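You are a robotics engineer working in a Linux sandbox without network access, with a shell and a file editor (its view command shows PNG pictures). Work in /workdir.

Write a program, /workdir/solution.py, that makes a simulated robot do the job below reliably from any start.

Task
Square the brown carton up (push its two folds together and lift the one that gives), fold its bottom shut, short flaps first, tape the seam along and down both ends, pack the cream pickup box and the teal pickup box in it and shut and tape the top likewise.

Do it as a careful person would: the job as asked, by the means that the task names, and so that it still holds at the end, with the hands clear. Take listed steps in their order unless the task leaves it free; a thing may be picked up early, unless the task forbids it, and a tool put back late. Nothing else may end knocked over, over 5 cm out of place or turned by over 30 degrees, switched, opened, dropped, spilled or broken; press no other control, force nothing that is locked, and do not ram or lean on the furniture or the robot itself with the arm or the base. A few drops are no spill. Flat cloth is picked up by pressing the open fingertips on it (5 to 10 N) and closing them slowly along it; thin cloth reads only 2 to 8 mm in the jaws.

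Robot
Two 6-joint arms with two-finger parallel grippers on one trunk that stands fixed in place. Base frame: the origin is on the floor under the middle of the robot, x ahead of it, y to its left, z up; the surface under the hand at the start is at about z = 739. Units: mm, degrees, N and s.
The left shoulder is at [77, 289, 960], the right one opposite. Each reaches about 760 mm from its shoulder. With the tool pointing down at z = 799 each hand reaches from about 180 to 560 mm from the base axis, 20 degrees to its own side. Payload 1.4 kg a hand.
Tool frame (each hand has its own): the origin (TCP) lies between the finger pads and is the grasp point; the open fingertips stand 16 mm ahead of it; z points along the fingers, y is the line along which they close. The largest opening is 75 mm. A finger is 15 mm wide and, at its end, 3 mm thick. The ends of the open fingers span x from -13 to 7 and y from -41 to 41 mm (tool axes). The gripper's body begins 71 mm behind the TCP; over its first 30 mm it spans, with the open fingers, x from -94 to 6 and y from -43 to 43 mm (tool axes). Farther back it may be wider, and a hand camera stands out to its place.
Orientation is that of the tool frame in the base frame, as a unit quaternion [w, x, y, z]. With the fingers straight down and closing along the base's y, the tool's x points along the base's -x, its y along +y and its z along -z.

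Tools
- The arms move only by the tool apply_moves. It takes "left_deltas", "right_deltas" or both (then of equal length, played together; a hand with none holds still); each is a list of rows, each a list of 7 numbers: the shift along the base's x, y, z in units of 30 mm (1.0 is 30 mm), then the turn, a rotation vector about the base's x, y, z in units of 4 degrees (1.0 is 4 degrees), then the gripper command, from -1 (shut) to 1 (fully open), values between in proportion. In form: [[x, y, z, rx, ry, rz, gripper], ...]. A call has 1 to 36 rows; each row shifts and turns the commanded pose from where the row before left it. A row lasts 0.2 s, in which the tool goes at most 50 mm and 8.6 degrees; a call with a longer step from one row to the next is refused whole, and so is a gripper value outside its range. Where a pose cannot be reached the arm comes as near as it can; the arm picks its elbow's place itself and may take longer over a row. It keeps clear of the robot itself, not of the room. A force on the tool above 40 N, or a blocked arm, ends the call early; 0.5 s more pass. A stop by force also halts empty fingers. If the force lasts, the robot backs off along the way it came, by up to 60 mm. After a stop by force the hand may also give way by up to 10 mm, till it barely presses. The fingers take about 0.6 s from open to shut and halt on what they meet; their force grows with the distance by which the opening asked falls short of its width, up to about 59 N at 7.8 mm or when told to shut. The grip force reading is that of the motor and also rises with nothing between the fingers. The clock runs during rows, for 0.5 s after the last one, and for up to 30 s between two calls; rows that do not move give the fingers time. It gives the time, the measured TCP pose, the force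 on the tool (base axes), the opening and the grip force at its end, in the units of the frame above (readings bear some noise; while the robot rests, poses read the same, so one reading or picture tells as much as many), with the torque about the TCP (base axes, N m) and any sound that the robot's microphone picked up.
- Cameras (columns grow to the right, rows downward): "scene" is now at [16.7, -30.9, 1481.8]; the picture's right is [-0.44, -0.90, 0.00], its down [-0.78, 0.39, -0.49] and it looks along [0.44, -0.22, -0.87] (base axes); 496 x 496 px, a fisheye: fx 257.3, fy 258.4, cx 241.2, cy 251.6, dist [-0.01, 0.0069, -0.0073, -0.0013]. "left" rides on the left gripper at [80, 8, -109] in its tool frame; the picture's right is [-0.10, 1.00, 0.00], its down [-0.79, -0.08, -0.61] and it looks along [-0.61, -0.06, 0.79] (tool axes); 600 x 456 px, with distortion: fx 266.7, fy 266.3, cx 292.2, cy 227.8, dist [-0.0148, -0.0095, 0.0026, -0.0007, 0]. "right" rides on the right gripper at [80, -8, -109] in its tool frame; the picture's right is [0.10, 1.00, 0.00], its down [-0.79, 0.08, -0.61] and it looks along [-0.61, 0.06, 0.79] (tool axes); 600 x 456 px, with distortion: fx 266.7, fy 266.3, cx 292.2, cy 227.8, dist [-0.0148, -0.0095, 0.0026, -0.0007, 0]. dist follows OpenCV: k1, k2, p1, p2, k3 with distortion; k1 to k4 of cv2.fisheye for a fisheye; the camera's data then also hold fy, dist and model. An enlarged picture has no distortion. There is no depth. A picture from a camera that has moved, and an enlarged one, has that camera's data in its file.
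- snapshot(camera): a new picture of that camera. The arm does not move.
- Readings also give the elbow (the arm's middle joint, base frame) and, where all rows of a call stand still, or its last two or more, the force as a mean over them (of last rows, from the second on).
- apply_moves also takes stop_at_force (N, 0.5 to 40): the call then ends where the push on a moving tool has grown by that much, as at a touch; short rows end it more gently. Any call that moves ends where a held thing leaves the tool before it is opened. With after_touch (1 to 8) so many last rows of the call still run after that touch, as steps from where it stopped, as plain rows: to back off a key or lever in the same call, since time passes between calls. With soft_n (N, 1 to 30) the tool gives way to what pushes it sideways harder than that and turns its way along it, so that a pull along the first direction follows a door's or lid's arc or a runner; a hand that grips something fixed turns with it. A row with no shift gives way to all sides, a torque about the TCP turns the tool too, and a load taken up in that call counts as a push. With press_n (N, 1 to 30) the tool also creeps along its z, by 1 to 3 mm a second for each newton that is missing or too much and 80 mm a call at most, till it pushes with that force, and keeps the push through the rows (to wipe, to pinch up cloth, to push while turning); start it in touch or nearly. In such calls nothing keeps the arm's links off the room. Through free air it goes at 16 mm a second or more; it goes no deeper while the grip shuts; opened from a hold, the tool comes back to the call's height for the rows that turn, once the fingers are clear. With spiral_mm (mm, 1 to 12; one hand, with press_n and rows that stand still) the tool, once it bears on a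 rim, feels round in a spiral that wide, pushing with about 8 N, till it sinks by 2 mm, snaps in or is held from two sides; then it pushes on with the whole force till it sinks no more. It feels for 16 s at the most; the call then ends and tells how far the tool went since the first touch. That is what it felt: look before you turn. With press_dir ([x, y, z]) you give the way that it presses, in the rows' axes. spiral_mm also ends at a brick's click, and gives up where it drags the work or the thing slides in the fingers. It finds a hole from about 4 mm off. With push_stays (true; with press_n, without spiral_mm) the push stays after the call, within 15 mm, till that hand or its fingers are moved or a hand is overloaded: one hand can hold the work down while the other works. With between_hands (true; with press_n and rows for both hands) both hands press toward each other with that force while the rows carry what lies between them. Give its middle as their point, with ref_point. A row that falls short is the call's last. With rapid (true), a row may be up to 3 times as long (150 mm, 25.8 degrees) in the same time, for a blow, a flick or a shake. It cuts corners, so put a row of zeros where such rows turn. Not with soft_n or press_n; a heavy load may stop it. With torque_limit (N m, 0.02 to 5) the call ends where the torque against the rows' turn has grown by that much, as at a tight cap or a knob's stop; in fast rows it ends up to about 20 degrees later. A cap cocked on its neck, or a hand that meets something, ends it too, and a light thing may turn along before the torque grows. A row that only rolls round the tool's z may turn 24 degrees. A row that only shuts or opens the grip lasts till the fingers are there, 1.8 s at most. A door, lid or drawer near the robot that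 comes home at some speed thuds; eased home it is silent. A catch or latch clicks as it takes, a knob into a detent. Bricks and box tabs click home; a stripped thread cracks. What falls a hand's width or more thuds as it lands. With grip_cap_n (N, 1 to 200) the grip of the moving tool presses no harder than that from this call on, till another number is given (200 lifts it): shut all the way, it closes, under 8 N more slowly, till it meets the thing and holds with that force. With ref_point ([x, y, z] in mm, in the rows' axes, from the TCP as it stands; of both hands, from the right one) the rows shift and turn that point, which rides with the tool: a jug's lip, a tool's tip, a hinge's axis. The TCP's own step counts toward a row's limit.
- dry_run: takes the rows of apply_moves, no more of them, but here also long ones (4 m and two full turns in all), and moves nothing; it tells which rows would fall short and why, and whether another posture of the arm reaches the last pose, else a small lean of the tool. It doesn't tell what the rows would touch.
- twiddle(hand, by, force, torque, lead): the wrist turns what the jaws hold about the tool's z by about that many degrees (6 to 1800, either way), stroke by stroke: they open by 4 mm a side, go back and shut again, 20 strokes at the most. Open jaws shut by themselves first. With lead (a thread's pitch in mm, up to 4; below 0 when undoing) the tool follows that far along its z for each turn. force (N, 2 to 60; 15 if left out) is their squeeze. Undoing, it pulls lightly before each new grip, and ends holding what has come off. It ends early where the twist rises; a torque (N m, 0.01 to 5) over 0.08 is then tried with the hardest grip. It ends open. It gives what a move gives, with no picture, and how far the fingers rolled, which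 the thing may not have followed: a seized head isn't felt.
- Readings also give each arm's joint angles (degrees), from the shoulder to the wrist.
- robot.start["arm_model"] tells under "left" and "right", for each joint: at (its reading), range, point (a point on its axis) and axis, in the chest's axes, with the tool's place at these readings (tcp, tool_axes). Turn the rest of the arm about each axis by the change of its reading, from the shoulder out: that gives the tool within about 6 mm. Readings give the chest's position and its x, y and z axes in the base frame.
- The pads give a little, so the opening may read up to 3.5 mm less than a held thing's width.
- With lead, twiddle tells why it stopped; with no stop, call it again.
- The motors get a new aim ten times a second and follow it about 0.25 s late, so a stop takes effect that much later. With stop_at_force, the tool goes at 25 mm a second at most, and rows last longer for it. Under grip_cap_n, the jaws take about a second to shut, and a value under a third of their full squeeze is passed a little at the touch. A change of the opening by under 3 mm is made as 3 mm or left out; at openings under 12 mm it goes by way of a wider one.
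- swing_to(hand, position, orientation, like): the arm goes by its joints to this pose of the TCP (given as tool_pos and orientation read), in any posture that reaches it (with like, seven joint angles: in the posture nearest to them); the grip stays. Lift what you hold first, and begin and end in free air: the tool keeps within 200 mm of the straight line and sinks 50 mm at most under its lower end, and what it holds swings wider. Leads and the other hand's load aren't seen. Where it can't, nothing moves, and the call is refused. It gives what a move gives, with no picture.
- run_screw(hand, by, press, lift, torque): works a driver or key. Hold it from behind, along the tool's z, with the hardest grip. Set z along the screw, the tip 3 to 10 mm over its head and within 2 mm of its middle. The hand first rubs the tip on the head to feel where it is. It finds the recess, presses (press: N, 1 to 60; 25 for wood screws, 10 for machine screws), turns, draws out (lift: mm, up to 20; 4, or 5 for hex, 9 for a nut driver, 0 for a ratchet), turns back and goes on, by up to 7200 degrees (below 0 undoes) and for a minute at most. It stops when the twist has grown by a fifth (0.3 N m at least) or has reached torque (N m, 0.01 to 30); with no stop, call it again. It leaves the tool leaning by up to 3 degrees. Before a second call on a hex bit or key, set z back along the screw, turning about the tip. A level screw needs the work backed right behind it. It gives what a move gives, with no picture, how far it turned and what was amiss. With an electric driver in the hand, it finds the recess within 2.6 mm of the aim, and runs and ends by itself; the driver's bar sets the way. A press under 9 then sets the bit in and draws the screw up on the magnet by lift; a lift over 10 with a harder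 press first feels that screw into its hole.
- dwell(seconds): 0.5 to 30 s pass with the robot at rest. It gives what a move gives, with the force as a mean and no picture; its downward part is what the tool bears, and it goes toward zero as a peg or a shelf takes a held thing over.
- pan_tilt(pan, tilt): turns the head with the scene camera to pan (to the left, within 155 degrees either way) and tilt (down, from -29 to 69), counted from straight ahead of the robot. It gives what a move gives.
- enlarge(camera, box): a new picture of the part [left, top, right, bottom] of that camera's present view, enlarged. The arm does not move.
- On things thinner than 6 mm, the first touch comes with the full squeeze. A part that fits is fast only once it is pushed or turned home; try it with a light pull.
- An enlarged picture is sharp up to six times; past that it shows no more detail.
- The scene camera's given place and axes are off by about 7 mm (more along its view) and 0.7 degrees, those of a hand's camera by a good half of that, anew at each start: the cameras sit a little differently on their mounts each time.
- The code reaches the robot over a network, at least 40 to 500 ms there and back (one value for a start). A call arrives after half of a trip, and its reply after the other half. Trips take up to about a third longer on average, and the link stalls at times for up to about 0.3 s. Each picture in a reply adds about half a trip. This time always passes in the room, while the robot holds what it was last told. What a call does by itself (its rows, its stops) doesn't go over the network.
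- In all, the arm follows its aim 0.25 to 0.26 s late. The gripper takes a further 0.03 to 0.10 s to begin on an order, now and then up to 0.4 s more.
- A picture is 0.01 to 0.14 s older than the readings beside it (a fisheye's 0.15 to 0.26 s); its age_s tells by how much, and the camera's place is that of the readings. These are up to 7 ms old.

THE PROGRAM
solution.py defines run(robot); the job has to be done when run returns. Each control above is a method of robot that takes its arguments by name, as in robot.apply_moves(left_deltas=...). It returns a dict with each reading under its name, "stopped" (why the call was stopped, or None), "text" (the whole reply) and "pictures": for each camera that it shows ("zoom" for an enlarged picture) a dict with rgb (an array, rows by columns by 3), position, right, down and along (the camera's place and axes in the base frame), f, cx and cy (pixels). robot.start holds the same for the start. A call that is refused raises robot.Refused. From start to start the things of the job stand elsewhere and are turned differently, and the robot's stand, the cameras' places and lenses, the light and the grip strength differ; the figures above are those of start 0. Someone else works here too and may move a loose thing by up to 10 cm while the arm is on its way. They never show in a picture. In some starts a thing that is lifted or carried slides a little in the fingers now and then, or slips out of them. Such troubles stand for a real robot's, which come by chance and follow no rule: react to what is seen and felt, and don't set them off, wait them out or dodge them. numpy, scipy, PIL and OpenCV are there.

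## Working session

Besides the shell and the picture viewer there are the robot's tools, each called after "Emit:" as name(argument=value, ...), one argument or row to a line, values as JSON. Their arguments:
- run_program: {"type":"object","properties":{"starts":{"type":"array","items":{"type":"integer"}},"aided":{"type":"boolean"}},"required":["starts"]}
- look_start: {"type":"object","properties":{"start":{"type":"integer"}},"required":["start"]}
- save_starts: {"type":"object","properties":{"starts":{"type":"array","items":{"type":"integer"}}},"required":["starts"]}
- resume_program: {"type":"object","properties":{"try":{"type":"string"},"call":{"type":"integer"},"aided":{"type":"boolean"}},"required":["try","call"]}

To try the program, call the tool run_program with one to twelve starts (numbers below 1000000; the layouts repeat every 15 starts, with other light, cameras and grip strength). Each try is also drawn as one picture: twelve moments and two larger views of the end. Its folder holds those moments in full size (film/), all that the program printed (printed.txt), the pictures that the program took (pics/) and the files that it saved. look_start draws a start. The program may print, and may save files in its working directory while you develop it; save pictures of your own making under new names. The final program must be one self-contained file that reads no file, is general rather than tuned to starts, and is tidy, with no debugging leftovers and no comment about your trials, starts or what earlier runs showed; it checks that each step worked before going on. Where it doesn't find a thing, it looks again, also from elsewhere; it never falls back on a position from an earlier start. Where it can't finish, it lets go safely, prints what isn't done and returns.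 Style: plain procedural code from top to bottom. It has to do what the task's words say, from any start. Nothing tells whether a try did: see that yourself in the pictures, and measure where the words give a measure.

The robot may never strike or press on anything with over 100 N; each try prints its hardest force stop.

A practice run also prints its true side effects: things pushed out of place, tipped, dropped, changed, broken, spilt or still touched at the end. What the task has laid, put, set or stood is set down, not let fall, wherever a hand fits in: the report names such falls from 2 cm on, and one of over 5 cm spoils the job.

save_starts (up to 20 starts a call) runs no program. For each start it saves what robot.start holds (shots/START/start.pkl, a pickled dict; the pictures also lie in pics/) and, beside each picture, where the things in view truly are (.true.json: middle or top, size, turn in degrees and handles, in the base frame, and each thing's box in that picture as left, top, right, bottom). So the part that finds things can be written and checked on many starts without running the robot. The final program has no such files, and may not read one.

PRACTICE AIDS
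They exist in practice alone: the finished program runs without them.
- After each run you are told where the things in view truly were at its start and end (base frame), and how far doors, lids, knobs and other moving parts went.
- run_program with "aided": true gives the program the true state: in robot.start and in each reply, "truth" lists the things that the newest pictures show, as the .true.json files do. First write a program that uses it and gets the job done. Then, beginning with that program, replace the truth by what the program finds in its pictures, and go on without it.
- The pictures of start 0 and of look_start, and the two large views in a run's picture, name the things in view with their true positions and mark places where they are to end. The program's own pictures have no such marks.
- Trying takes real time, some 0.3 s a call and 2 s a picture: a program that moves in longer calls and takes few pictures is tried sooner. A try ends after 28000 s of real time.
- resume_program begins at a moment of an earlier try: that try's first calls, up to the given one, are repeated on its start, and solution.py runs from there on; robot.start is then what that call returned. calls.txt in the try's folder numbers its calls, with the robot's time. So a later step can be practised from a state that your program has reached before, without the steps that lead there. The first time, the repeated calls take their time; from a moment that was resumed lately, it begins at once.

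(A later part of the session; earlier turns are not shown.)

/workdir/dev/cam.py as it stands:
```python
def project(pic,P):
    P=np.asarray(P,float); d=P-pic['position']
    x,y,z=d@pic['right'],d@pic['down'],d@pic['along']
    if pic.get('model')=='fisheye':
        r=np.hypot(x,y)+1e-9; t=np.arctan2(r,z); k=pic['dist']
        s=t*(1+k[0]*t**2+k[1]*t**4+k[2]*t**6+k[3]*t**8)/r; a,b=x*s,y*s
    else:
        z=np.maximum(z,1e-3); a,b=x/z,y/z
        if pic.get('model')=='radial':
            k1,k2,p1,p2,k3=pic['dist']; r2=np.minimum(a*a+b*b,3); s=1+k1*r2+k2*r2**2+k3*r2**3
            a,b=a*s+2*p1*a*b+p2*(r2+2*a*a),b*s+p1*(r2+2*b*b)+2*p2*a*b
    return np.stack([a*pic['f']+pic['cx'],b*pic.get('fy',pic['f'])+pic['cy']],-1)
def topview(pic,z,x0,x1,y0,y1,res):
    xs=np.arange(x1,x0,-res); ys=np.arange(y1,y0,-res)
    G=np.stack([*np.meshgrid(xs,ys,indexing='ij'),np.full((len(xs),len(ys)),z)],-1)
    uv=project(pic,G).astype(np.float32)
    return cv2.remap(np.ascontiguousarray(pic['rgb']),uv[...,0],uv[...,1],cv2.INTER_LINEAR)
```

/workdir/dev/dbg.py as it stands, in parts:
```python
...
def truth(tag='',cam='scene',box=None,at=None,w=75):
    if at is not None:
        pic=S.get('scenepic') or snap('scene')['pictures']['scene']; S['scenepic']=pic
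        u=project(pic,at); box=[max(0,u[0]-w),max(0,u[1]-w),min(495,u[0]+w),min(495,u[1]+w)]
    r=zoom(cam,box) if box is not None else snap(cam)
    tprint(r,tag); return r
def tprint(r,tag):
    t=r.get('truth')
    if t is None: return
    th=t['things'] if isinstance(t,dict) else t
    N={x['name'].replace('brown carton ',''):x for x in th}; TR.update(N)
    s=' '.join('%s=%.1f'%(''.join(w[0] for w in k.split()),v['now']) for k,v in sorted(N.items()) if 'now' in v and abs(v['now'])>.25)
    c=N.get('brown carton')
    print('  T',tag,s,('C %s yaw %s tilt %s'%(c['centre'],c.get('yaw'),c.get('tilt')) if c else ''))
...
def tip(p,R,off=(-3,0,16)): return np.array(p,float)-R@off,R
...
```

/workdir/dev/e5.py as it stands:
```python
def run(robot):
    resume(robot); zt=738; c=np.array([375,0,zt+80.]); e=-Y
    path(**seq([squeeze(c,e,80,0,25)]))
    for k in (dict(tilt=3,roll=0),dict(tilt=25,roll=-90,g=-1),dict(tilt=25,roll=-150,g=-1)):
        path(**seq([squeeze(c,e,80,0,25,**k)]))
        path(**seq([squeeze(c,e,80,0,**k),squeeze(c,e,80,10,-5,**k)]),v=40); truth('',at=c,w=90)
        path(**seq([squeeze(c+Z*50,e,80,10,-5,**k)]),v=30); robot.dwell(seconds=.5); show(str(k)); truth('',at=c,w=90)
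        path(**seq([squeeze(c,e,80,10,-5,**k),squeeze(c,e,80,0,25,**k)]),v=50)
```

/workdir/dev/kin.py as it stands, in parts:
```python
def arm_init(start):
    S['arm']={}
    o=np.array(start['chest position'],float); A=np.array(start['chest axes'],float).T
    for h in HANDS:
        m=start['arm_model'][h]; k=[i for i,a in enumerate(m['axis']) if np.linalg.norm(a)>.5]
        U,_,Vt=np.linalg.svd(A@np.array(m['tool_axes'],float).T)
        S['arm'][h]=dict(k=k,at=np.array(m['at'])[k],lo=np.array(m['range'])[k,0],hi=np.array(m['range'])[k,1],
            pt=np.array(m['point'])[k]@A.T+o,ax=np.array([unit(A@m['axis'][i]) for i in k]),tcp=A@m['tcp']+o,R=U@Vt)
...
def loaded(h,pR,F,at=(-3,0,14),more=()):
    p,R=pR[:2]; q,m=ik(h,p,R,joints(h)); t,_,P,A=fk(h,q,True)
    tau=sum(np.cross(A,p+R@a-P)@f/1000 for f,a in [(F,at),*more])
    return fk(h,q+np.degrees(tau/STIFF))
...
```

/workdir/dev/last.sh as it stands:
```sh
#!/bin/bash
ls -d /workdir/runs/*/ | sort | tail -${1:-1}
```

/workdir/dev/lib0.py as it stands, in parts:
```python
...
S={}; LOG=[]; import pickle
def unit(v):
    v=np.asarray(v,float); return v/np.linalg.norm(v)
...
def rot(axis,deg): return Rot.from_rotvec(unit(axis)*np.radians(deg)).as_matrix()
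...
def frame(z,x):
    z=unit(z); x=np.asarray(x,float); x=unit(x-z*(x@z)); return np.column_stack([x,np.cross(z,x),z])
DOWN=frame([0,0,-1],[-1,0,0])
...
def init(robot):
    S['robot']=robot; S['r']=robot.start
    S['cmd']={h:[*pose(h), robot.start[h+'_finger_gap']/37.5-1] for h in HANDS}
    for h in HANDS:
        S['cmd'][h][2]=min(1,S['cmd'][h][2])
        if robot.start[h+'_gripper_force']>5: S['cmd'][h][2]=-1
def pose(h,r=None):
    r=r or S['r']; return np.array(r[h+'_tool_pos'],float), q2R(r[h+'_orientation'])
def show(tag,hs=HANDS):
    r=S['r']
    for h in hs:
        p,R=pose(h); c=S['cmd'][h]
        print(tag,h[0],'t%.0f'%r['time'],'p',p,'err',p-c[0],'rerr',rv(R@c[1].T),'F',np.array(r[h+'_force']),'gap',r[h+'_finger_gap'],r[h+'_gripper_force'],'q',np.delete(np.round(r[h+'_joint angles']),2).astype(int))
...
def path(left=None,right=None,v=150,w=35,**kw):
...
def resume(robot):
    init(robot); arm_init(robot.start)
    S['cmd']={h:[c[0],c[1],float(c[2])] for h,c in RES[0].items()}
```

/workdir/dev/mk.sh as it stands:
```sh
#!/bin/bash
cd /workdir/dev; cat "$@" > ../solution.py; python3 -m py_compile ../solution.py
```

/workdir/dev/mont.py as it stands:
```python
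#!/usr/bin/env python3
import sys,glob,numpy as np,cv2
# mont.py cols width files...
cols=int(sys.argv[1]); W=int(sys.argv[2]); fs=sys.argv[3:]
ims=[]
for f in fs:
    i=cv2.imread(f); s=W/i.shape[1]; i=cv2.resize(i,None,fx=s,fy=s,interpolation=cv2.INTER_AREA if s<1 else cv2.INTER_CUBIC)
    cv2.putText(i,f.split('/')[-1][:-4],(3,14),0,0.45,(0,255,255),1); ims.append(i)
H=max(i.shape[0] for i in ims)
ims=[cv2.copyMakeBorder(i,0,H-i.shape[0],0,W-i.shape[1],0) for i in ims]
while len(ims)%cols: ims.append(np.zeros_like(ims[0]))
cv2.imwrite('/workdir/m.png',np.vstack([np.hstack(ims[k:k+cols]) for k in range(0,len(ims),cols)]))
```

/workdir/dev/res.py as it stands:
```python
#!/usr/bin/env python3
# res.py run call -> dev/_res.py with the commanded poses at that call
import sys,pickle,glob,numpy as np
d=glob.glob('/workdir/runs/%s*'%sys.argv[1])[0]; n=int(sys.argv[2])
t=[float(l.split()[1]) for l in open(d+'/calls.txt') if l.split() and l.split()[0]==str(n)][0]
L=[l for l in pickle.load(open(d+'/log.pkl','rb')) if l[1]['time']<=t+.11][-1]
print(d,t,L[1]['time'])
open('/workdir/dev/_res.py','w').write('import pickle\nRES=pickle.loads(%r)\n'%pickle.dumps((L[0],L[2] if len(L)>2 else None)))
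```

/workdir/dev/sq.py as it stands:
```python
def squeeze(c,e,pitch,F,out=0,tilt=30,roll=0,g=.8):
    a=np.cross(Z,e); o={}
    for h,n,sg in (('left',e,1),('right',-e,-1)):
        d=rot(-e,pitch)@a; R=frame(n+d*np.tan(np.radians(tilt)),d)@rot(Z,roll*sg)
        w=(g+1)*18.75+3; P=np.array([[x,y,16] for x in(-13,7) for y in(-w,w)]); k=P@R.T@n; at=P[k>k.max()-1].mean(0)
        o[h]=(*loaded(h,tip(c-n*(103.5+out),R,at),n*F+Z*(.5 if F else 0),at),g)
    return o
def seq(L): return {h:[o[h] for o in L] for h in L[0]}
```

```bash
cd /workdir/dev; sed -i 's/dict(tilt=3,roll=0),dict(tilt=25,roll=-90,g=-1),dict(tilt=25,roll=-150,g=-1)/dict(tilt=14,roll=0),dict(tilt=30,roll=-90,g=-1),dict(tilt=30,roll=-150,g=-1)/; s/        path(\*\*seq(\[squeeze(c,e,80,0,25,\*\*k)\]))/        path(**seq([squeeze(c,e,80,0,25,**{**k,"roll":min(0,k["roll"]+d)}) for d in (60,30,0)]))/' e5.py; ./mk.sh _res.py lib0.py kin.py cam.py dbg.py sq.py e5.py; python3 fake.py
```

```text
fake ok
```

Emit:
resume_program(
  try="020_start7",
  call=62,
  aided=true,
)

```text
start 7: the program ran to its end; ended at 101 s after 23 calls; force stops 0; side effects: none; picture: runs/022_start7/film.png
truly, at the start (base frame, mm): cream pickup box middle [253.0, -195.0, 755.0], turned -36.0 degrees; brown carton inside top [299.0, 141.0, 811.0], turned -77.0 degrees; teal pickup box middle [374.0, -220.0, 755.0], turned -57.0 degrees; brown carton left wall middle [331.0, 179.0, 746.0], turned to 2.0 degrees (shut 90.0, open 0.0); brown carton left bottom flap middle [255.0, 162.0, 746.0], turned to 0.0 degrees (shut 90.0, open 0.0); brown carton front bottom flap middle [258.0, 132.0, 740.0], turned to 0.0 degrees (shut 90.0, open 0.0); brown carton left top flap middle [406.0, 197.0,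 746.0], turned to 0.0 degrees (shut 90.0, open 0.0); brown carton front top flap middle [417.0, 168.0, 740.0], turned to 0.0 degrees (shut 90.0, open 0.0); brown carton back wall middle [369.0, 14.0, 748.0], turned to 178.0 degrees (shut 90.0, open 0.0); brown carton back bottom flap middle [290.0, -5.0, 748.0], turned to 0.0 degrees (shut 90.0, open 0.0); brown carton back top flap middle [449.0, 32.0, 748.0], turned to 0.0 degrees (shut 90.0, open 0.0); carton leaflet middle [648.0, -24.0, 871.0], turned -101.0 degrees; red tape gun middle [413.0, 458.0, 767.0], turned -29.0 degrees; green jack plug middle [481.0, -459.0, 780.0], turned -93.0 degrees
truly, at the end (base frame, mm): brown carton middle [367.0, 47.0, 740.0], turned -91.0 degrees; cream pickup box middle [253.0, -195.0, 755.0], turned -36.0 degrees; teal pickup box middle [312.0, -283.0, 764.0], turned -107.0 degrees; brown carton left wall middle [368.0, 116.0, 804.0], turned to 62.1 degrees (shut 90.0, open 0.0); brown carton right wall middle [365.0, -87.0, 803.0], turned to 62.1 degrees (shut 90.0, open 0.0); brown carton left top flap middle [445.0, 114.0, 804.0], turned to 1.4 degrees (shut 90.0, open 0.0); brown carton right top flap middle [442.0, -88.0, 802.0], turned to -0.0 degrees (shut 90.0, open 0.0); brown carton left bottom flap middle [291.0, 118.0, 804.0], turned to 0.0 degrees (shut 90.0, open 0.0); brown carton right bottom flap middle [288.0, -85.0, 803.0], turned to 0.8 degrees (shut 90.0, open 0.0); brown carton back wall middle [366.0, -18.0, 867.0], turned to 117.9 degrees (shut 90.0, open 0.0); brown carton back top flap middle [447.0, -19.0, 867.0], turned to 0.0 degrees (shut 90.0, open 0.0); brown carton front top flap middle [448.0, 46.0, 740.0], turned to 1.1 degrees (shut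 90.0, open 0.0); brown carton back bottom flap middle [285.0, -17.0, 867.0], turned to 0.0 degrees (shut 90.0, open 0.0); brown carton front bottom flap middle [286.0, 49.0, 740.0], turned to 0.1 degrees (shut 90.0, open 0.0); carton leaflet middle [648.0, -24.0, 871.0], turned -101.0 degrees; red tape gun middle [414.0, 459.0, 767.0], turned -29.0 degrees
truly, parts that move: brown carton left wall turns from 90 (shut) to 0 (open) degrees: 2 at the start, 2 to 100.4 on the way, 62.1 at the end; brown carton left bottom flap turns from 90 (shut) to 0 (open) degrees: 0 at the start, 0 to 0 on the way, 0 at the end; brown carton front bottom flap turns from 90 (shut) to 0 (open) degrees: 0 at the start, 0 to 0.1 on the way, 0.1 at the end; brown carton left top flap turns from 90 (shut) to 0 (open) degrees: 0 at the start, 0 to 1.5 on the way, 1.4 at the end; brown carton front top flap turns from 90 (shut) to 0 (open) degrees: 0 at the start, 0 to 1.1 on the way, 1.1 at the end; brown carton back wall turns from 90 (shut) to 0 (open) degrees: 178 at the start, 79.6 to 178 on the way, 117.9 at the end; brown carton back bottom flap turns from 90 (shut) to 0 (open) degrees: 0 at the start, 0 to 0 on the way, 0 at the end; brown carton back top flap turns from 90 (shut) to 0 (open) degrees: 0 at the start, 0 to 0 on the way, 0 at the end
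  T  bw=101.4 ltf=0.9 lw=78.6 rbf=0.8 rw=78.6 C [374.0, 16.0, 740.0] yaw -90.0 tilt 0
{'tilt': 14, 'roll': 0} l t73 p [380.  116.5 858.6] err [ 13.1  17.4 -14.1] rerr [ 3.2 -0.1  4.8] F [ 1.7 10.2 -1.5] gap 67.3 0.1 q [  6  22 136 -12  16 -67]
{'tilt': 14, 'roll': 0} r t73 p [ 371.5 -112.1  856. ] err [  4.6 -13.  -16.7] rerr [-2.9  2.  -4.1] F [-1.8 -9.3 -1.6] gap 67.7 0.5 q [  7  22 137 -12  15 -66]
  T  bw=79.6 ltf=0.9 lw=100.4 rbf=0.8 rw=100.4 C [368.0, -8.0, 782.0] yaw -92.0 tilt 2
  T  bw=90.1 ftf=1.1 ltf=1.4 lw=89.9 rbf=0.8 rw=89.9 C [366.0, 3.0, 740.0] yaw -91.0 tilt 0
{'tilt': 30, 'roll': -90, 'g': -1} l t86 p [371.3 113.7 871. ] err [  8.3  18.5 -17.2] rerr [ 3.8 -0.2  3.2] F [ 0.6  9.9 -1. ] gap 0.0 40.8 q [  7  25 122  12  31  13]
{'tilt': 30, 'roll': -90, 'g': -1} r t86 p [ 367.3 -110.9  869.6] err [  4.3 -15.8 -18.7] rerr [-4.1  0.7 -3.4] F [-0.1 -9.9 -0.7] gap 0.0 41.7 q [  7  25 123  11  31  14]
  T  bw=90.5 ftf=1.1 ltf=1.4 lw=89.5 rbf=0.8 rw=89.5 C [365.0, 4.0, 740.0] yaw -91.0 tilt 0
  T  bw=91.4 ftf=1.1 ltf=1.4 lw=88.6 rbf=0.8 rw=88.6 C [365.0, 5.0, 740.0] yaw -92.0 tilt 0
{'tilt': 30, 'roll': -150, 'g': -1} l t97 p [368.3 103.7 873. ] err [ 0.3  2.5 -7.6] rerr [1.1 0.7 0.3] F [-0.7  1.2 -0.8] gap 0.0 41.5 q [  6  30 125   9  28  67]
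{'tilt': 30, 'roll': -150, 'g': -1} r t97 p [ 369.3 -101.2  868.6] err [  1.3  -0.  -12.1] rerr [-2.   0.6 -0.8] F [-0.3 -1.3 -1.6] gap 0.0 41.6 q [  6  30 125   8  30  68]
  T  bw=123.8 ftf=1.1 ltf=1.4 lw=56.2 rbf=0.8 rw=56.2 C [368.0, 30.0, 770.0] yaw -91.0 tilt 17
```

```bash
cd /workdir/dev; cat > e6.py <<'E'
def run(robot):
    init(robot); arm_init(robot.start); tprint(robot.start,'s')
    robot.pan_tilt(pan=5,tilt=62); zt=738
    A=np.array([370,0,zt+10.])
    path(left=[(*tip([330,190,zt+60],DOWN),-1)],right=[(*tip(A+Z*60,DOWN),-1)])
    path(left=[loaded('left',tip([330,190,zt+10],DOWN),-Z*22)],v=60)
    def test(tag,R,N=12,dz=0):
        P=np.array([[x,y,16] for x in(-7,7) for y in(-3,3)]); k=P@R.T@-Z; at=P[k>k.max()-.5].mean(0)
        f=lambda d:loaded('right',tip(A+d+Z*dz,R,at),-Z*N,at)
        u=unit([1,1,0])
        path(right=[tip(A+Z*30,R,at),f(0*X)],v=60); F=[]
        for d in (35,-35):
            path(right=[f(u*d)],v=40); F.append(np.array(robot.dwell(seconds=.5)['right_force'])); F.append(pose('right')[0])
        print(tag,'Ft %.1f N %.1f moved %.0f'%((F[2]-F[0])@u/2,(F[0][2]+F[2][2])/2,(F[1]-F[3])@u))
        path(right=[f(0*X),tip(A+Z*30,R,at)],v=80)
    R0=rot(Z,45)@DOWN
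    test('air',R0,0,25)
    for t in (0,8,15,22,30,-15,-30): test('x%d'%t,R0@rot(Y,t))
    for t in (10,20,35): test('y%d'%t,R0@rot(X,t))
    truth('',at=A,w=90)
    path(left=[tip([330,190,zt+60],DOWN)]); test('free',R0); truth('',at=A,w=90)
E
./mk.sh lib0.py kin.py cam.py dbg.py e6.py; python3 fake.py
```

```text
!!! reach (np.float64(-1.2604374987289475), 'right', 0, array([44.2, 80.3, 20.9, 93.8, 90.2, -0.8])) line 11
!!! reach (np.float64(-1.2604374987287201), 'right', 1, array([44.2, 80.3, 20.9, 93.8, 90.2, -0.8])) line 15
!!! reach (np.float64(-28.065970645528978), 'right', 0, array([44.2, 82.1, 20.9, 99. , 90.3, -0.7])) line 11
!!! reach (np.float64(-3.162220275628499), 'right', 0, array([44.3, 89.3, 22.2, 91.2, 90.2, -0.7])) line 13
!!! reach (np.float64(-28.065970645528864), 'right', 1, array([44.2, 82.1, 20.9, 99. , 90.3, -0.7])) line 15
!!! reach (np.float64(-56.73376064024308), 'right', 0, array([ 44.3,  84.4,  20.9, 104.7,  90.4,  -0.6])) line 11
!!! reach (np.float64(-9.188068370945416), 'right', 0, array([44.3, 91.3, 22.2, 97.2, 90.3, -0.6])) line 13
!!! reach (np.float64(-7.0448955989865), 'right', 0, array([44.3, 91.3, 21.3, 95. , 90.3, -0.7])) line 13
!!! reach (np.float64(-56.73376064024285), 'right', 1, array([ 44.3,  84.4,  20.9, 104.7,  90.4,  -0.6])) line 15
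fake ok
```

Emit:
run_program(
  starts=[7],
  aided=true,
)

```text
start 7: the program ran to its end; ended at 123 s after 79 calls; force stops 0; side effects: none; picture: runs/023_start7/film.png
truly, at the start (base frame, mm): cream pickup box middle [253.0, -195.0, 755.0], turned -36.0 degrees; brown carton inside top [299.0, 141.0, 811.0], turned -77.0 degrees; teal pickup box middle [374.0, -220.0, 755.0], turned -57.0 degrees; brown carton left wall middle [331.0, 179.0, 746.0], turned to 2.0 degrees (shut 90.0, open 0.0); brown carton left bottom flap middle [255.0, 162.0, 746.0], turned to 0.0 degrees (shut 90.0, open 0.0); brown carton front bottom flap middle [258.0, 132.0, 740.0], turned to 0.0 degrees (shut 90.0, open 0.0); brown carton left top flap middle [406.0, 197.0, 746.0], turned to 0.0 degrees (shut 90.0, open 0.0); brown carton front top flap middle [417.0, 168.0, 740.0], turned to 0.0 degrees (shut 90.0, open 0.0); brown carton back wall middle [369.0, 14.0, 748.0], turned to 178.0 degrees (shut 90.0, open 0.0); brown carton back bottom flap middle [290.0, -5.0, 748.0], turned to 0.0 degrees (shut 90.0, open 0.0); brown carton back top flap middle [449.0, 32.0, 748.0], turned to 0.0 degrees (shut 90.0, open 0.0); carton leaflet middle [648.0, -24.0, 871.0], turned -101.0 degrees; red tape gun middle [413.0, 458.0, 767.0], turned -29.0 degrees; green jack plug middle [481.0, -459.0, 780.0], turned -93.0 degrees
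truly, at the end (base frame, mm): brown carton middle [335.0, 161.0, 740.0], turned -64.0 degrees; cream pickup box middle [253.0, -195.0, 755.0], turned -36.0 degrees; brown carton inside top [300.0, 144.0, 811.0], turned -64.0 degrees; teal pickup box middle [374.0, -220.0, 755.0], turned -57.0 degrees; brown carton back bottom flap middle [323.0, 0.0, 748.0], turned to 0.4 degrees (shut 90.0, open 0.0); brown carton left wall middle [322.0, 189.0, 746.0], turned to 2.0 degrees (shut 90.0, open 0.0); brown carton back wall middle [396.0, 36.0, 748.0], turned to 178.0 degrees (shut 90.0, open 0.0); brown carton left top flap middle [392.0, 222.0, 746.0], turned to 0.0 degrees (shut 90.0, open 0.0); brown carton left bottom flap middle [252.0, 155.0, 746.0], turned to 0.0 degrees (shut 90.0, open 0.0); brown carton front top flap middle [408.0, 197.0, 740.0], turned to 0.0 degrees (shut 90.0, open 0.0); brown carton front bottom flap middle [262.0, 126.0, 740.0], turned to 0.1 degrees (shut 90.0, open 0.0); brown carton back top flap middle [470.0, 71.0, 748.0], turned to 0.0 degrees (shut 90.0, open 0.0); red tape gun middle [413.0, 458.0, 767.0], turned -29.0 degrees; carton leaflet middle [648.0, -24.0, 871.0], turned -101.0 degrees
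truly, parts that move: brown carton left wall turns from 90 (shut) to 0 (open) degrees: 2 at the start, 2 to 2 on the way, 2 at the end; brown carton left bottom flap turns from 90 (shut) to 0 (open) degrees: 0 at the start, 0 to 0 on the way, 0 at the end; brown carton front bottom flap turns from 90 (shut) to 0 (open) degrees: 0 at the start, 0 to 0.1 on the way, 0.1 at the end; brown carton left top flap turns from 90 (shut) to 0 (open) degrees: 0 at the start, 0 to 0 on the way, 0 at the end; brown carton front top flap turns from 90 (shut) to 0 (open) degrees: 0 at the start, 0 to 0 on the way, 0 at the end; brown carton back wall turns from 90 (shut) to 0 (open) degrees: 178 at the start, 178 to 178 on the way, 178 at the end; brown carton back bottom flap turns from 90 (shut) to 0 (open) degrees: 0 at the start, 0 to 0.5 on the way, 0.4 at the end; brown carton back top flap turns from 90 (shut) to 0 (open) degrees: 0 at the start, 0 to 0 on the way, 0 at the end
  T s bw=178.0 lw=2.0 
air Ft 2.3 N -0.1 moved 73
x0 Ft 4.0 N 12.2 moved 5
x8 Ft 5.3 N 12.1 moved 6
!!! reach (np.float64(-1.2604374987289475), 'right', 0, array([44.2, 80.3, 20.9, 93.8, 90.2, -0.8]))
x15 Ft 0.8 N 13.3 moved 3
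!!! reach (np.float64(-1.2604374987287201), 'right', 1, array([44.2, 80.3, 20.9, 93.8, 90.2, -0.8]))
!!! reach (np.float64(-28.065970645528978), 'right', 0, array([44.2, 82.1, 20.9, 99. , 90.3, -0.7]))
  !! right hand out of reach, approached as far as the arm can: row 1 (row 1: joint 4 at its end (1 is at the shoulder); short by 2.0 mm and 4.0 degrees)
!!! reach (np.float64(-3.162220275628499), 'right', 0, array([44.3, 89.3, 22.2, 91.2, 90.2, -0.7]))
x22 Ft 0.5 N -0.2 moved -10
!!! reach (np.float64(-28.065970645528864), 'right', 1, array([44.2, 82.1, 20.9, 99. , 90.3, -0.7]))
  !! right hand out of reach, approached as far as the arm can: row 2 (row 2: joint 4 at its end (1 is at the shoulder); short by 9.0 mm and 1.0 degrees)
!!! reach (np.float64(-56.73376064024308), 'right', 0, array([ 44.3,  84.4,  20.9, 104.7,  90.4,  -0.6]))
  !! right hand out of reach, approached as far as the arm can: row 1 (row 1: joint 4 at its end (1 is at the shoulder); short by 2.0 mm and 4.0 degrees)
!!! reach (np.float64(-9.188068370945416), 'right', 0, array([44.3, 91.3, 22.2, 97.2, 90.3, -0.6]))
  !! right hand out of reach, approached as far as the arm can: row 2 (row 2: joint 4 at its end (1 is at the shoulder); short by 4.0 mm and 2.0 degrees)
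!!! reach (np.float64(-7.0448955989865), 'right', 0, array([44.3, 91.3, 21.3, 95. , 90.3, -0.7]))
x30 Ft 1.7 N -0.1 moved -18
!!! reach (np.float64(-56.73376064024285), 'right', 1, array([ 44.3,  84.4,  20.9, 104.7,  90.4,  -0.6]))
  !! right hand out of reach, approached as far as the arm can: row 2 (row 2: joint 4 at its end (1 is at the shoulder); short by 7.0 mm and 0.0 degrees)
x-15 Ft 6.9 N 11.6 moved 13
x-30 Ft 5.7 N 8.8 moved 52
y10 Ft 4.7 N 11.8 moved 5
y20 Ft 4.3 N 11.2 moved 5
  !! right hand out of reach, approached as far as the arm can: row 4 (row 4: the arm would meet the other arm; short by 8.0 mm and 0.0 degrees)
y35 Ft 4.8 N 10.1 moved 11
  T  bbf=0.5 bw=178.0 lw=2.0 C [334.0, 161.0, 740.0] yaw -64.0 tilt 0
free Ft 4.6 N 11.6 moved 6
  T  bbf=0.4 bw=178.0 lw=2.0 C [335.0, 161.0, 740.0] yaw -64.0 tilt 0
```

```bash
cd /workdir/dev; cat > e5.py <<'E'
def run(robot):
    resume(robot); zt=738; c=np.array([375,0,zt+73.]); e=-Y
    for p,k in ((40,dict(tilt=30)),(80,dict(tilt=30)),(80,dict(tilt=22)),(55,dict(tilt=16))):
        path(**seq([squeeze(c,e,p,0,25,**k)]))
        path(**seq([squeeze(c,e,p,0,**k),squeeze(c,e,p,10,-5,**k)]),v=40); print(p,k)
        for z in (15,30,45):
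            path(**seq([squeeze(c+Z*z,e,p,10,-5,**k)]),v=30); r=robot.dwell(seconds=.5); print(r['left_force'],r['right_force'],r['left_tool_pos'],end=''); truth('',at=c,w=90)
        truth('',at=c+Y*100+Z*40,w=25)
        path(**seq([squeeze(c,e,p,10,-5,**k),squeeze(c,e,p,0,25,**k)]),v=50)
E
./mk.sh _res.py lib0.py kin.py cam.py dbg.py sq.py e5.py; python3 fake.py
```

```text
fake ok
```

Emit:
resume_program(
  try="020_start7",
  call=62,
  aided=true,
)

```text
start 7: the program ran to its end; ended at 120 s after 53 calls; force stops 0; side effects: none; picture: runs/024_start7/film.png
truly, at the start (base frame, mm): cream pickup box middle [253.0, -195.0, 755.0], turned -36.0 degrees; brown carton inside top [299.0, 141.0, 811.0], turned -77.0 degrees; teal pickup box middle [374.0, -220.0, 755.0], turned -57.0 degrees; brown carton left wall middle [331.0, 179.0, 746.0], turned to 2.0 degrees (shut 90.0, open 0.0); brown carton left bottom flap middle [255.0, 162.0, 746.0], turned to 0.0 degrees (shut 90.0, open 0.0); brown carton front bottom flap middle [258.0, 132.0, 740.0], turned to 0.0 degrees (shut 90.0, open 0.0); brown carton left top flap middle [406.0, 197.0, 746.0], turned to 0.0 degrees (shut 90.0, open 0.0); brown carton front top flap middle [417.0, 168.0, 740.0], turned to 0.0 degrees (shut 90.0, open 0.0); brown carton back wall middle [369.0, 14.0, 748.0], turned to 178.0 degrees (shut 90.0, open 0.0); brown carton back bottom flap middle [290.0, -5.0, 748.0], turned to 0.0 degrees (shut 90.0, open 0.0); brown carton back top flap middle [449.0, 32.0, 748.0], turned to 0.0 degrees (shut 90.0, open 0.0); carton leaflet middle [648.0, -24.0, 871.0], turned -101.0 degrees; red tape gun middle [413.0, 458.0, 767.0], turned -29.0 degrees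; green jack plug middle [481.0, -459.0, 780.0], turned -93.0 degrees
truly, at the end (base frame, mm): brown carton middle [366.0, 5.0, 740.0], turned -89.0 degrees; cream pickup box middle [253.0, -195.0, 755.0], turned -36.0 degrees; teal pickup box middle [329.0, -290.0, 755.0], turned -60.0 degrees; brown carton right wall middle [367.0, -99.0, 812.0], turned to 87.9 degrees (shut 90.0, open 0.0); brown carton left wall middle [365.0, 104.0, 812.0], turned to 87.9 degrees (shut 90.0, open 0.0); brown carton left top flap middle [442.0, 104.0, 812.0], turned to 1.5 degrees (shut 90.0, open 0.0); brown carton right top flap middle [444.0, -98.0, 811.0], turned to -0.0 degrees (shut 90.0, open 0.0); brown carton right bottom flap middle [289.0, -99.0, 811.0], turned to 1.3 degrees (shut 90.0, open 0.0); brown carton left bottom flap middle [287.0, 104.0, 812.0], turned to 0.0 degrees (shut 90.0, open 0.0); brown carton front top flap middle [447.0, 6.0, 740.0], turned to 1.3 degrees (shut 90.0, open 0.0); brown carton back wall middle [366.0, 0.0, 883.0], turned to 92.1 degrees (shut 90.0, open 0.0); brown carton back top flap middle [447.0, 1.0, 883.0], turned to 0.0 degrees (shut 90.0, open 0.0); brown carton front bottom flap middle [284.0, 4.0, 740.0], turned to 0.2 degrees (shut 90.0, open 0.0); brown carton back bottom flap middle [284.0, -1.0, 883.0], turned to 0.1 degrees (shut 90.0, open 0.0); carton leaflet middle [648.0, -24.0, 871.0], turned -101.0 degrees; red tape gun middle [414.0, 459.0, 767.0], turned -29.0 degrees
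truly, parts that move: brown carton left wall turns from 90 (shut) to 0 (open) degrees: 2 at the start, 2 to 88.1 on the way, 87.9 at the end; brown carton left bottom flap turns from 90 (shut) to 0 (open) degrees: 0 at the start, 0 to 0 on the way, 0 at the end; brown carton front bottom flap turns from 90 (shut) to 0 (open) degrees: 0 at the start, 0 to 0.2 on the way, 0.2 at the end; brown carton left top flap turns from 90 (shut) to 0 (open) degrees: 0 at the start, 0 to 1.5 on the way, 1.5 at the end; brown carton front top flap turns from 90 (shut) to 0 (open) degrees: 0 at the start, 0 to 1.3 on the way, 1.3 at the end; brown carton back wall turns from 90 (shut) to 0 (open) degrees: 178 at the start, 91.9 to 178 on the way, 92.1 at the end; brown carton back bottom flap turns from 90 (shut) to 0 (open) degrees: 0 at the start, 0 to 0.1 on the way, 0.1 at the end; brown carton back top flap turns from 90 (shut) to 0 (open) degrees: 0 at the start, 0 to 0 on the way, 0 at the end
40 {'tilt': 30}
[0.4, 1.4, -1.7] [0.4, -1.5, -1.1] [368.6, 99.6, 832.6]  T  bw=128.1 ltf=0.9 lw=51.9 rbf=0.8 rw=51.9 C [378.0, 8.0, 789.0] yaw -85.0 tilt 29
[0.8, 1.2, -1.3] [0.7, -0.4, -2.0] [369.7, 97.5, 850.1]  T  bw=130.4 ltf=0.8 lw=49.6 rbf=0.8 rw=49.6 C [384.0, 9.0, 802.0] yaw -89.0 tilt 31
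[1.0, 0.9, -1.7] [0.9, -0.5, -1.7] [369.3, 96.4, 865.7]  T  bw=131.1 ltf=0.8 lw=48.9 rbf=0.8 rw=48.9 C [391.0, 10.0, 815.0] yaw -92.0 tilt 34
  T  bw=131.1 ltf=0.8 lw=48.9 rbf=0.8 rw=48.9 C [391.0, 10.0, 815.0] yaw -92.0 tilt 34
80 {'tilt': 30}
[-1.6, 6.2, 0.6] [-0.9, -6.3, -0.1] [378.4, 108.8, 830.1]  T  bw=115.6 ltf=0.8 lw=64.4 rbf=2.4 rw=64.4 C [375.0, 16.0, 760.0] yaw -90.0 tilt 12
[0.2, 3.2, -1.2] [0.4, -3.1, -1.1] [378.0, 104.4, 848.4]  T  bw=122.4 ltf=0.8 lw=57.6 rbf=1.5 rw=57.6 C [375.0, 21.0, 769.0] yaw -90.0 tilt 17
[0.1, 1.5, -0.7] [-0.1, -3.1, -1.3] [375.4, 99.2, 864.8]  T  bw=127.9 ltf=0.8 lw=52.1 rbf=1.5 rw=52.1 C [371.0, 24.0, 776.0] yaw -90.0 tilt 22
  T  bw=127.9 ltf=0.8 lw=52.1 rbf=1.5 rw=52.1 C [371.0, 24.0, 776.0] yaw -90.0 tilt 22
80 {'tilt': 22}
[0.1, 1.3, -0.8] [1.1, -1.2, -2.1] [370.1, 102.9, 827.9]  T  bw=126.4 ltf=0.9 lw=53.6 rbf=1.4 rw=53.6 C [368.0, 16.0, 779.0] yaw -93.0 tilt 19
[-0.7, 1.0, -0.9] [-0.3, -0.8, -1.4] [368.1, 102.3, 840.1]  T  bw=127.2 ltf=0.9 lw=52.8 rbf=1.4 rw=52.8 C [369.0, 16.0, 788.0] yaw -94.0 tilt 21
[-0.1, 1.7, -0.2] [-0.4, -0.9, -1.8] [368.4, 102.5, 856.5]  T  bw=127.2 ltf=0.9 lw=52.8 rbf=1.4 rw=52.8 C [374.0, 16.0, 800.0] yaw -96.0 tilt 24
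  T  bw=127.2 ltf=0.9 lw=52.8 rbf=1.4 rw=52.8 C [374.0, 16.0, 800.0] yaw -96.0 tilt 24
55 {'tilt': 16}
[1.6, 8.5, -0.8] [-0.1, -9.0, -2.1] [381.2, 116.7, 820.0]  T  bw=94.7 ftf=0.3 ltf=0.9 lw=85.4 rbf=1.3 rw=85.3 C [368.0, 7.0, 748.0] yaw -88.0 tilt 1
[0.3, 8.5, -1.8] [0.3, -9.0, -1.8] [383.3, 116.8, 834.9]  T  bw=92.4 ftf=0.3 ltf=0.9 lw=87.6 rbf=1.3 rw=87.6 C [368.0, 5.0, 761.0] yaw -89.0 tilt 2
[1.6, 9.6, -1.6] [0.7, -10.3, -1.7] [382.9, 116.9, 849.1]  T  bw=91.9 ftf=0.3 ltf=0.9 lw=88.1 rbf=1.3 rw=88.1 C [367.0, 5.0, 775.0] yaw -89.0 tilt 2
  T  bw=91.9 ftf=0.3 ltf=0.9 lw=88.1 rbf=1.3 rw=88.1 C [367.0, 5.0, 775.0] yaw -89.0 tilt 2
```

```bash
cd /workdir/dev
cat > e5.py <<'E'
def run(robot):
    resume(robot); zt=738; c=np.array([340,125,zt+0.]); e=rot(Z,-83)@X; a=np.cross(Z,e)
    piv=c+a*117.5; f0=35; R0=frame(rot(Z,30)@a,e)
    def at(f,gap,back=0):
        Q=rot(-e,max(f,f0)); edge=piv+rot(-e,f)@(Z*145-a*235)
        return edge+Q@(a*(22-back)+Z*gap/2),Q@R0,gap/37.5-1
    p,R,g=at(0,75); p=p-Z*12
    path(left=[([300,380,980],DOWN,1)]*3,right=[(p-a*40+Z*60+e*100,R,1),(p-a*45+e*20,R,1),(p,R,1)]); truth('',at=c+Z*80,w=110)
    path(right=[at(f,g) for f,g in ((5,75),(15,65),(25,45),(32,25),(35,0),(35,0),(35,0))],v=80); show('',['right']); truth('',at=c+Z*80,w=110)
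    p1,R1,_=at(90,0); c1=piv+a*73.5; c2=np.array([380,20,zt]); L=[]
    for s in np.linspace(0,1,8):
        p,R,_=at(35+55*s,0); L.append((p+Z*15+(c2-c1)*s,R))
    path(right=L); truth('',at=c2+Z*80,w=110)
    Q=rot(Z,-7)
    path(right=[(c2+Q@(p1-c1)+Z*15,Q@R1),(c2+Q@(p1-c1)-Z*8,Q@R1)],v=40); show('',['right']); truth('',at=c2+Z*80,w=110)
    path(right=[(None,None,0)]*3+[(S['cmd']['right'][0]-Q@R1@Z*70,)]); truth('',at=c2+Z*80,w=110)
E
python3 res.py 017 54; ./mk.sh _res.py lib0.py kin.py cam.py dbg.py sq.py e5.py; python3 fake.py
```

```text
/workdir/runs/017_start7 52.5 52.4
fake ok
```

Emit:
resume_program(
  try="017_start7",
  call=54,
  aided=true,
)

```text
start 7: the program ran to its end; ended at 69 s after 11 calls; force stops 0; side effects: none; picture: runs/025_start7/film.png
truly, at the start (base frame, mm): cream pickup box middle [253.0, -195.0, 755.0], turned -36.0 degrees; brown carton inside top [299.0, 141.0, 811.0], turned -77.0 degrees; teal pickup box middle [374.0, -220.0, 755.0], turned -57.0 degrees; brown carton left wall middle [331.0, 179.0, 746.0], turned to 2.0 degrees (shut 90.0, open 0.0); brown carton left bottom flap middle [255.0, 162.0, 746.0], turned to 0.0 degrees (shut 90.0, open 0.0); brown carton front bottom flap middle [258.0, 132.0, 740.0], turned to 0.0 degrees (shut 90.0, open 0.0); brown carton left top flap middle [406.0, 197.0, 746.0], turned to 0.0 degrees (shut 90.0, open 0.0); brown carton front top flap middle [417.0, 168.0, 740.0], turned to 0.0 degrees (shut 90.0, open 0.0); brown carton back wall middle [369.0, 14.0, 748.0], turned to 178.0 degrees (shut 90.0, open 0.0); brown carton back bottom flap middle [290.0, -5.0, 748.0], turned to 0.0 degrees (shut 90.0, open 0.0); brown carton back top flap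 middle [449.0, 32.0, 748.0], turned to 0.0 degrees (shut 90.0, open 0.0); carton leaflet middle [648.0, -24.0, 871.0], turned -101.0 degrees; red tape gun middle [413.0, 458.0, 767.0], turned -29.0 degrees; green jack plug middle [481.0, -459.0, 780.0], turned -93.0 degrees
truly, at the end (base frame, mm): brown carton middle [307.0, 41.0, 854.0], turned -91.0 degrees; cream pickup box middle [253.0, -195.0, 755.0], turned -36.0 degrees; brown carton inside top [378.0, 39.0, 894.0], turned -91.0 degrees; teal pickup box middle [336.0, -289.0, 755.0], turned -56.0 degrees; brown carton back bottom flap middle [450.0, 25.0, 936.0], turned to -0.8 degrees (shut 90.0, open 0.0); brown carton right bottom flap middle [375.0, -69.0, 932.0], turned to -0.0 degrees (shut 90.0, open 0.0); brown carton back wall middle [449.0, 25.0, 854.0], turned to 95.2 degrees (shut 90.0, open 0.0); brown carton front bottom flap middle [307.0, 41.0, 936.0], turned to 0.0 degrees (shut 90.0, open 0.0); brown carton right wall middle [375.0, -69.0, 854.0], turned to 84.8 degrees (shut 90.0, open 0.0); brown carton left bottom flap middle [381.0, 135.0, 932.0], turned to 0.0 degrees (shut 90.0, open 0.0); brown carton left wall middle [381.0, 135.0, 854.0], turned to 84.8 degrees (shut 90.0, open 0.0); brown carton back top flap middle [449.0, 25.0, 773.0], turned to 0.0 degrees (shut 90.0, open 0.0); brown carton right top flap middle [375.0, -69.0, 777.0], turned to -0.0 degrees (shut 90.0, open 0.0); carton leaflet middle [648.0, -24.0, 871.0], turned -101.0 degrees; red tape gun middle [414.0, 459.0, 767.0], turned -29.0 degrees; brown carton front top flap middle [307.0, 41.0, 773.0], turned to 1.4 degrees (shut 90.0, open 0.0)
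truly, parts that move: brown carton left wall turns from 90 (shut) to 0 (open) degrees: 2 at the start, 2 to 89.8 on the way, 84.8 at the end; brown carton left bottom flap turns from 90 (shut) to 0 (open) degrees: 0 at the start, 0 to 0 on the way, 0 at the end; brown carton front bottom flap turns from 90 (shut) to 0 (open) degrees: 0 at the start, 0 to 0 on the way, 0 at the end; brown carton left top flap turns from 90 (shut) to 0 (open) degrees: 0 at the start, 0 to 0.9 on the way, 0.9 at the end; brown carton front top flap turns from 90 (shut) to 0 (open) degrees: 0 at the start, 0 to 2.8 on the way, 1.4 at the end; brown carton back wall turns from 90 (shut) to 0 (open) degrees: 178 at the start, 90.2 to 178 on the way, 95.2 at the end; brown carton back bottom flap turns from 90 (shut) to 0 (open) degrees: 0 at the start, -1.9 to 0.1 on the way, -0.8 at the end; brown carton back top flap turns from 90 (shut) to 0 (open) degrees: 0 at the start, 0 to 0 on the way, 0 at the end
  T  bw=90.2 ltf=0.9 lw=89.8 rw=89.8 C [340.0, 125.0, 740.0] yaw -83.0 tilt 0
 r t61 p [364.6 129.8 982.7] err [-1.4  1.6  3.8] rerr [-0.1 -0.6 -0.3] F [-1.2 -2.1  0.3] gap 2.6 53.8 q [ 65  20 105  -4 110 -59]
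  T  bw=91.6 ftf=2.8 ltf=0.9 lw=88.4 rw=88.4 C [353.0, 134.0, 805.0] yaw -85.0 tilt 36
  T  bbf=-1.9 bw=95.1 ftf=1.4 ltf=0.9 lw=84.9 rw=84.9 C [308.0, 32.0, 870.0] yaw -86.0 tilt 89
 r t67 p [452.8  26.  950.8] err [1.3 6.  7.8] rerr [ 0.5 -0.9  0.7] F [ 1.3 -0.5  6. ] gap 2.6 54.1 q [ 36  45  49  66  66 -51]
  T  bbf=-0.8 bw=95.1 ftf=1.3 ltf=0.9 lw=84.9 rw=84.9 C [307.0, 44.0, 857.0] yaw -92.0 tilt 90
  T  bbf=-0.8 bw=95.2 ftf=1.4 lw=84.8 rw=84.8 C [307.0, 41.0, 854.0] yaw -91.0 tilt 90
```

```bash
cd /workdir; python3 dev/mont.py 5 300 $(ls $(dev/last.sh)/pics/*zoom.png | tail -5); tail -1 $(dev/last.sh)/calls.txt
```

```text
65 69.1 s enlarge
```

View /workdir/m.png

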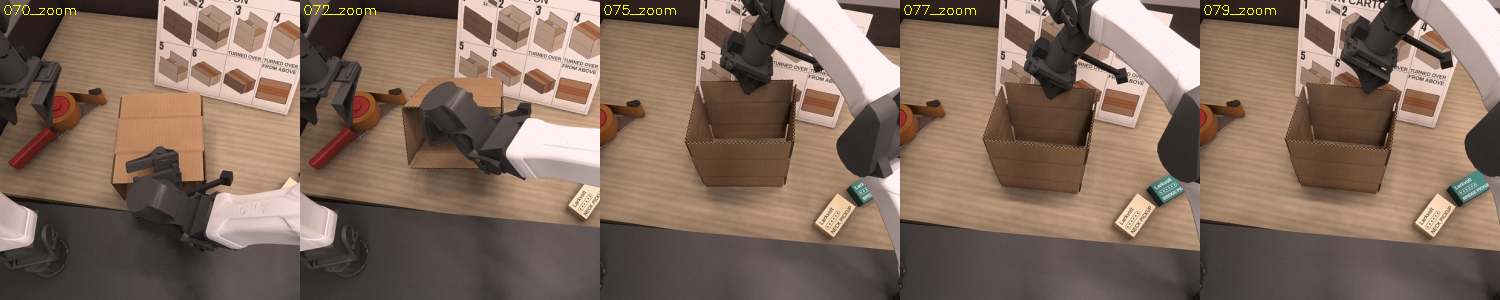

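```bash
cd /workdir/dev; cp e5.py standup.py
cat > e7.py <<'E'
def flap(c,e,th,r=50,F=2,t=35):
    o={}
    for h,n in (('left',e),('right',-e)):
        k=np.cross(Z,n); u=rot(k,th)@Z; m=rot(k,th)@n; R=frame(rot(k,-t)@-Z,-n)
        o[h]=(*loaded(h,tip(c-n*100+u*r-m*3.5,R,(0,0,16)),m*F),-1)
    return o
def run(robot):
    resume(robot); zt=738; c=np.array([378,33,zt+157.5]); e=rot(Z,-91)@X
    path(right=[(S['cmd']['right'][0]+Z*30,)])
    path(**seq([flap(c+Z*70,e,-30,F=0),flap(c,e,-30,F=0)]))
    for top in (90,115,135):
        path(**seq([flap(c,e,th) for th in np.linspace(0,top,8)]),v=60); truth('top',at=c,w=80); show('')
        path(**seq([flap(c,e,th,F=0) for th in np.linspace(top,10,8)]),v=60); truth('rel',at=c,w=80)
E
python3 res.py 025 65; ./mk.sh _res.py lib0.py kin.py cam.py dbg.py sq.py e7.py; python3 fake.py
```

```text
/workdir/runs/025_start7 69.1 69.1
!!! reach (np.float64(-5.305897867577869), 'right', 0, array([ 31.5,  49.9,  20.9,  92.4,  64.8, -54.7])) line 3
fake ok
```

```bash
cd /workdir/dev; sed -i '/+Z\*30,)\])/d' e7.py; ./mk.sh _res.py lib0.py kin.py cam.py dbg.py sq.py e7.py; python3 fake.py
```

```text
fake ok
```

Emit:
resume_program(
  try="025_start7",
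  call=65,
  aided=true,
)

```text
start 7: the program ran to its end; ended at 94 s after 14 calls; force stops 0; side effects: carton left bottom is still touched; picture: runs/026_start7/film.png
truly, at the start (base frame, mm): cream pickup box middle [253.0, -195.0, 755.0], turned -36.0 degrees; brown carton inside top [299.0, 141.0, 811.0], turned -77.0 degrees; teal pickup box middle [374.0, -220.0, 755.0], turned -57.0 degrees; brown carton left wall middle [331.0, 179.0, 746.0], turned to 2.0 degrees (shut 90.0, open 0.0); brown carton left bottom flap middle [255.0, 162.0, 746.0], turned to 0.0 degrees (shut 90.0, open 0.0); brown carton front bottom flap middle [258.0, 132.0, 740.0], turned to 0.0 degrees (shut 90.0, open 0.0); brown carton left top flap middle [406.0, 197.0, 746.0], turned to 0.0 degrees (shut 90.0, open 0.0); brown carton front top flap middle [417.0, 168.0, 740.0], turned to 0.0 degrees (shut 90.0, open 0.0); brown carton back wall middle [369.0, 14.0, 748.0], turned to 178.0 degrees (shut 90.0, open 0.0); brown carton back bottom flap middle [290.0, -5.0, 748.0], turned to 0.0 degrees (shut 90.0, open 0.0); brown carton back top flap middle [449.0, 32.0, 748.0], turned to 0.0 degrees (shut 90.0, open 0.0); carton leaflet middle [648.0, -24.0, 871.0], turned -101.0 degrees; red tape gun middle [413.0, 458.0, 767.0], turned -29.0 degrees; green jack plug middle [481.0, -459.0, 780.0], turned -93.0 degrees
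truly, at the end (base frame, mm): brown carton middle [319.0, 101.0, 854.0], turned -92.0 degrees; cream pickup box middle [253.0, -195.0, 755.0], turned -36.0 degrees; brown carton inside top [391.0, 98.0, 894.0], turned -92.0 degrees; teal pickup box middle [336.0, -289.0, 755.0], turned -56.0 degrees; brown carton left bottom flap middle [392.0, 167.0, 917.0], turned to 54.4 degrees (shut 90.0, open 0.0); brown carton right bottom flap middle [386.0, -3.0, 931.0], turned to 7.6 degrees (shut 90.0, open 0.0); brown carton front bottom flap middle [318.0, 101.0, 936.0], turned to -1.5 degrees (shut 90.0, open 0.0); brown carton back bottom flap middle [463.0, 88.0, 935.0], turned to -0.8 degrees (shut 90.0, open 0.0); brown carton left wall middle [395.0, 196.0, 854.0], turned to 87.2 degrees (shut 90.0, open 0.0); brown carton right wall middle [386.0, -7.0, 854.0], turned to 87.2 degrees (shut 90.0, open 0.0); brown carton back wall middle [462.0, 88.0, 854.0], turned to 92.8 degrees (shut 90.0, open 0.0); brown carton left top flap middle [395.0, 196.0, 777.0], turned to 0.8 degrees (shut 90.0, open 0.0); brown carton right top flap middle [386.0, -7.0, 777.0], turned to -0.2 degrees (shut 90.0, open 0.0); brown carton front top flap middle [317.0, 101.0, 773.0], turned to -3.1 degrees (shut 90.0, open 0.0); brown carton back top flap middle [458.0, 88.0, 773.0], turned to 5.9 degrees (shut 90.0, open 0.0); carton leaflet middle [648.0, -24.0, 871.0], turned -101.0 degrees
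truly, parts that move: brown carton left wall turns from 90 (shut) to 0 (open) degrees: 2 at the start, 2 to 89.8 on the way, 87.2 at the end; brown carton left bottom flap turns from 90 (shut) to 0 (open) degrees: 0 at the start, 0 to 111.4 on the way, 54.4 at the end; brown carton front bottom flap turns from 90 (shut) to 0 (open) degrees: 0 at the start, -13.7 to 0 on the way, -1.5 at the end; brown carton left top flap turns from 90 (shut) to 0 (open) degrees: 0 at the start, 0 to 0.9 on the way, 0.8 at the end; brown carton front top flap turns from 90 (shut) to 0 (open) degrees: 0 at the start, -16.2 to 2.8 on the way, -3.1 at the end; brown carton back wall turns from 90 (shut) to 0 (open) degrees: 178 at the start, 90.2 to 178 on the way, 92.8 at the end; brown carton back bottom flap turns from 90 (shut) to 0 (open) degrees: 0 at the start, -1.9 to 0.1 on the way, -0.8 at the end; brown carton back top flap turns from 90 (shut) to 0 (open) degrees: 0 at the start, 0 to 18.3 on the way, 5.9 at the end
  T top bbf=-0.8 btf=5.6 bw=99.5 fbf=-9.5 ftf=-2.0 lbf=54.4 ltf=0.8 lw=80.5 rbf=20.0 rw=80.5 C [315.0, 51.0, 854.0] yaw -91.0 tilt 90
 l t76 p [390.2 112.8 932.9] err [14.6 16.8 27. ] rerr [ 1.3 -3.8  2.2] F [-0.2  6.9 12.8] gap 0.0 37.2 q [ 23  13 102  48  62 -62]
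 r t76 p [367.8 -66.2 908.9] err [ -5.3 -35.3   4.3] rerr [-6.9  2.7 -3.1] F [-0.6 -8.9  4.5] gap 0.0 41.1 q [ 32  20  98  48  67 -49]
  T rel bbf=-0.8 btf=0.7 bw=97.4 fbf=-1.5 lbf=26.5 ltf=0.8 lw=82.6 rbf=7.6 rw=82.6 C [309.0, 42.0, 854.0] yaw -84.0 tilt 90
  T top bbf=-0.8 btf=18.3 bw=99.2 fbf=-13.7 ftf=-16.2 lbf=62.8 ltf=0.8 lw=80.8 rbf=16.0 rw=80.8 C [332.0, 51.0, 852.0] yaw -84.0 tilt 90
 l t82 p [397.6 108.9 931.7] err [22.4  6.1 48. ] rerr [-2.  -6.2  2.5] F [-1.2  8.8 20. ] gap 0.0 37.6 q [ 22  12 104  43  60 -62]
 r t82 p [389.5 -58.9 905.1] err [ 17.1 -20.9  23. ] rerr [-3.1 -2.8 -3.5] F [ 2.8 -9.5 12.1] gap 0.0 41.2 q [ 32  20 100  41  68 -50]
  T rel bbf=-0.8 btf=5.6 bw=94.6 fbf=-1.4 ftf=-2.6 lbf=35.6 ltf=0.8 lw=85.4 rbf=7.6 rw=85.4 C [308.0, 57.0, 854.0] yaw -89.0 tilt 90
  T top bbf=-0.8 btf=11.1 bw=93.0 fbf=-1.5 ftf=-6.0 lbf=111.4 ltf=0.8 lw=87.0 rbf=7.6 rw=87.0 C [323.0, 82.0, 854.0] yaw -91.0 tilt 90
 l t90 p [384.2 105.5 883.5] err [ 8.5 -8.1 14.3] rerr [-2.1 -2.2 -0.1] F [-0.8 -0.3  2.6] gap 0.0 37.4 q [ 23  17 110  38  59 -63]
 r t90 p [389.4 -33.5 904.8] err [17.1 15.4 37.2] rerr [ 4.6 -3.8 -0.2] F [-0.3 -2.8 13.8] gap 0.0 42.0 q [ 32  19 102  34  61 -50]
  T rel bbf=-0.8 btf=5.9 bw=92.8 fbf=-1.5 ftf=-3.1 lbf=54.4 ltf=0.8 lw=87.2 rbf=7.6 rw=87.2 C [319.0, 101.0, 854.0] yaw -92.0 tilt 90
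```

```bash
cd /workdir; python3 dev/mont.py 6 260 $(ls $(dev/last.sh)/pics/*zoom.png | tail -6); tail -1 $(dev/last.sh)/calls.txt
```

```text
79 93.6 s enlarge
```

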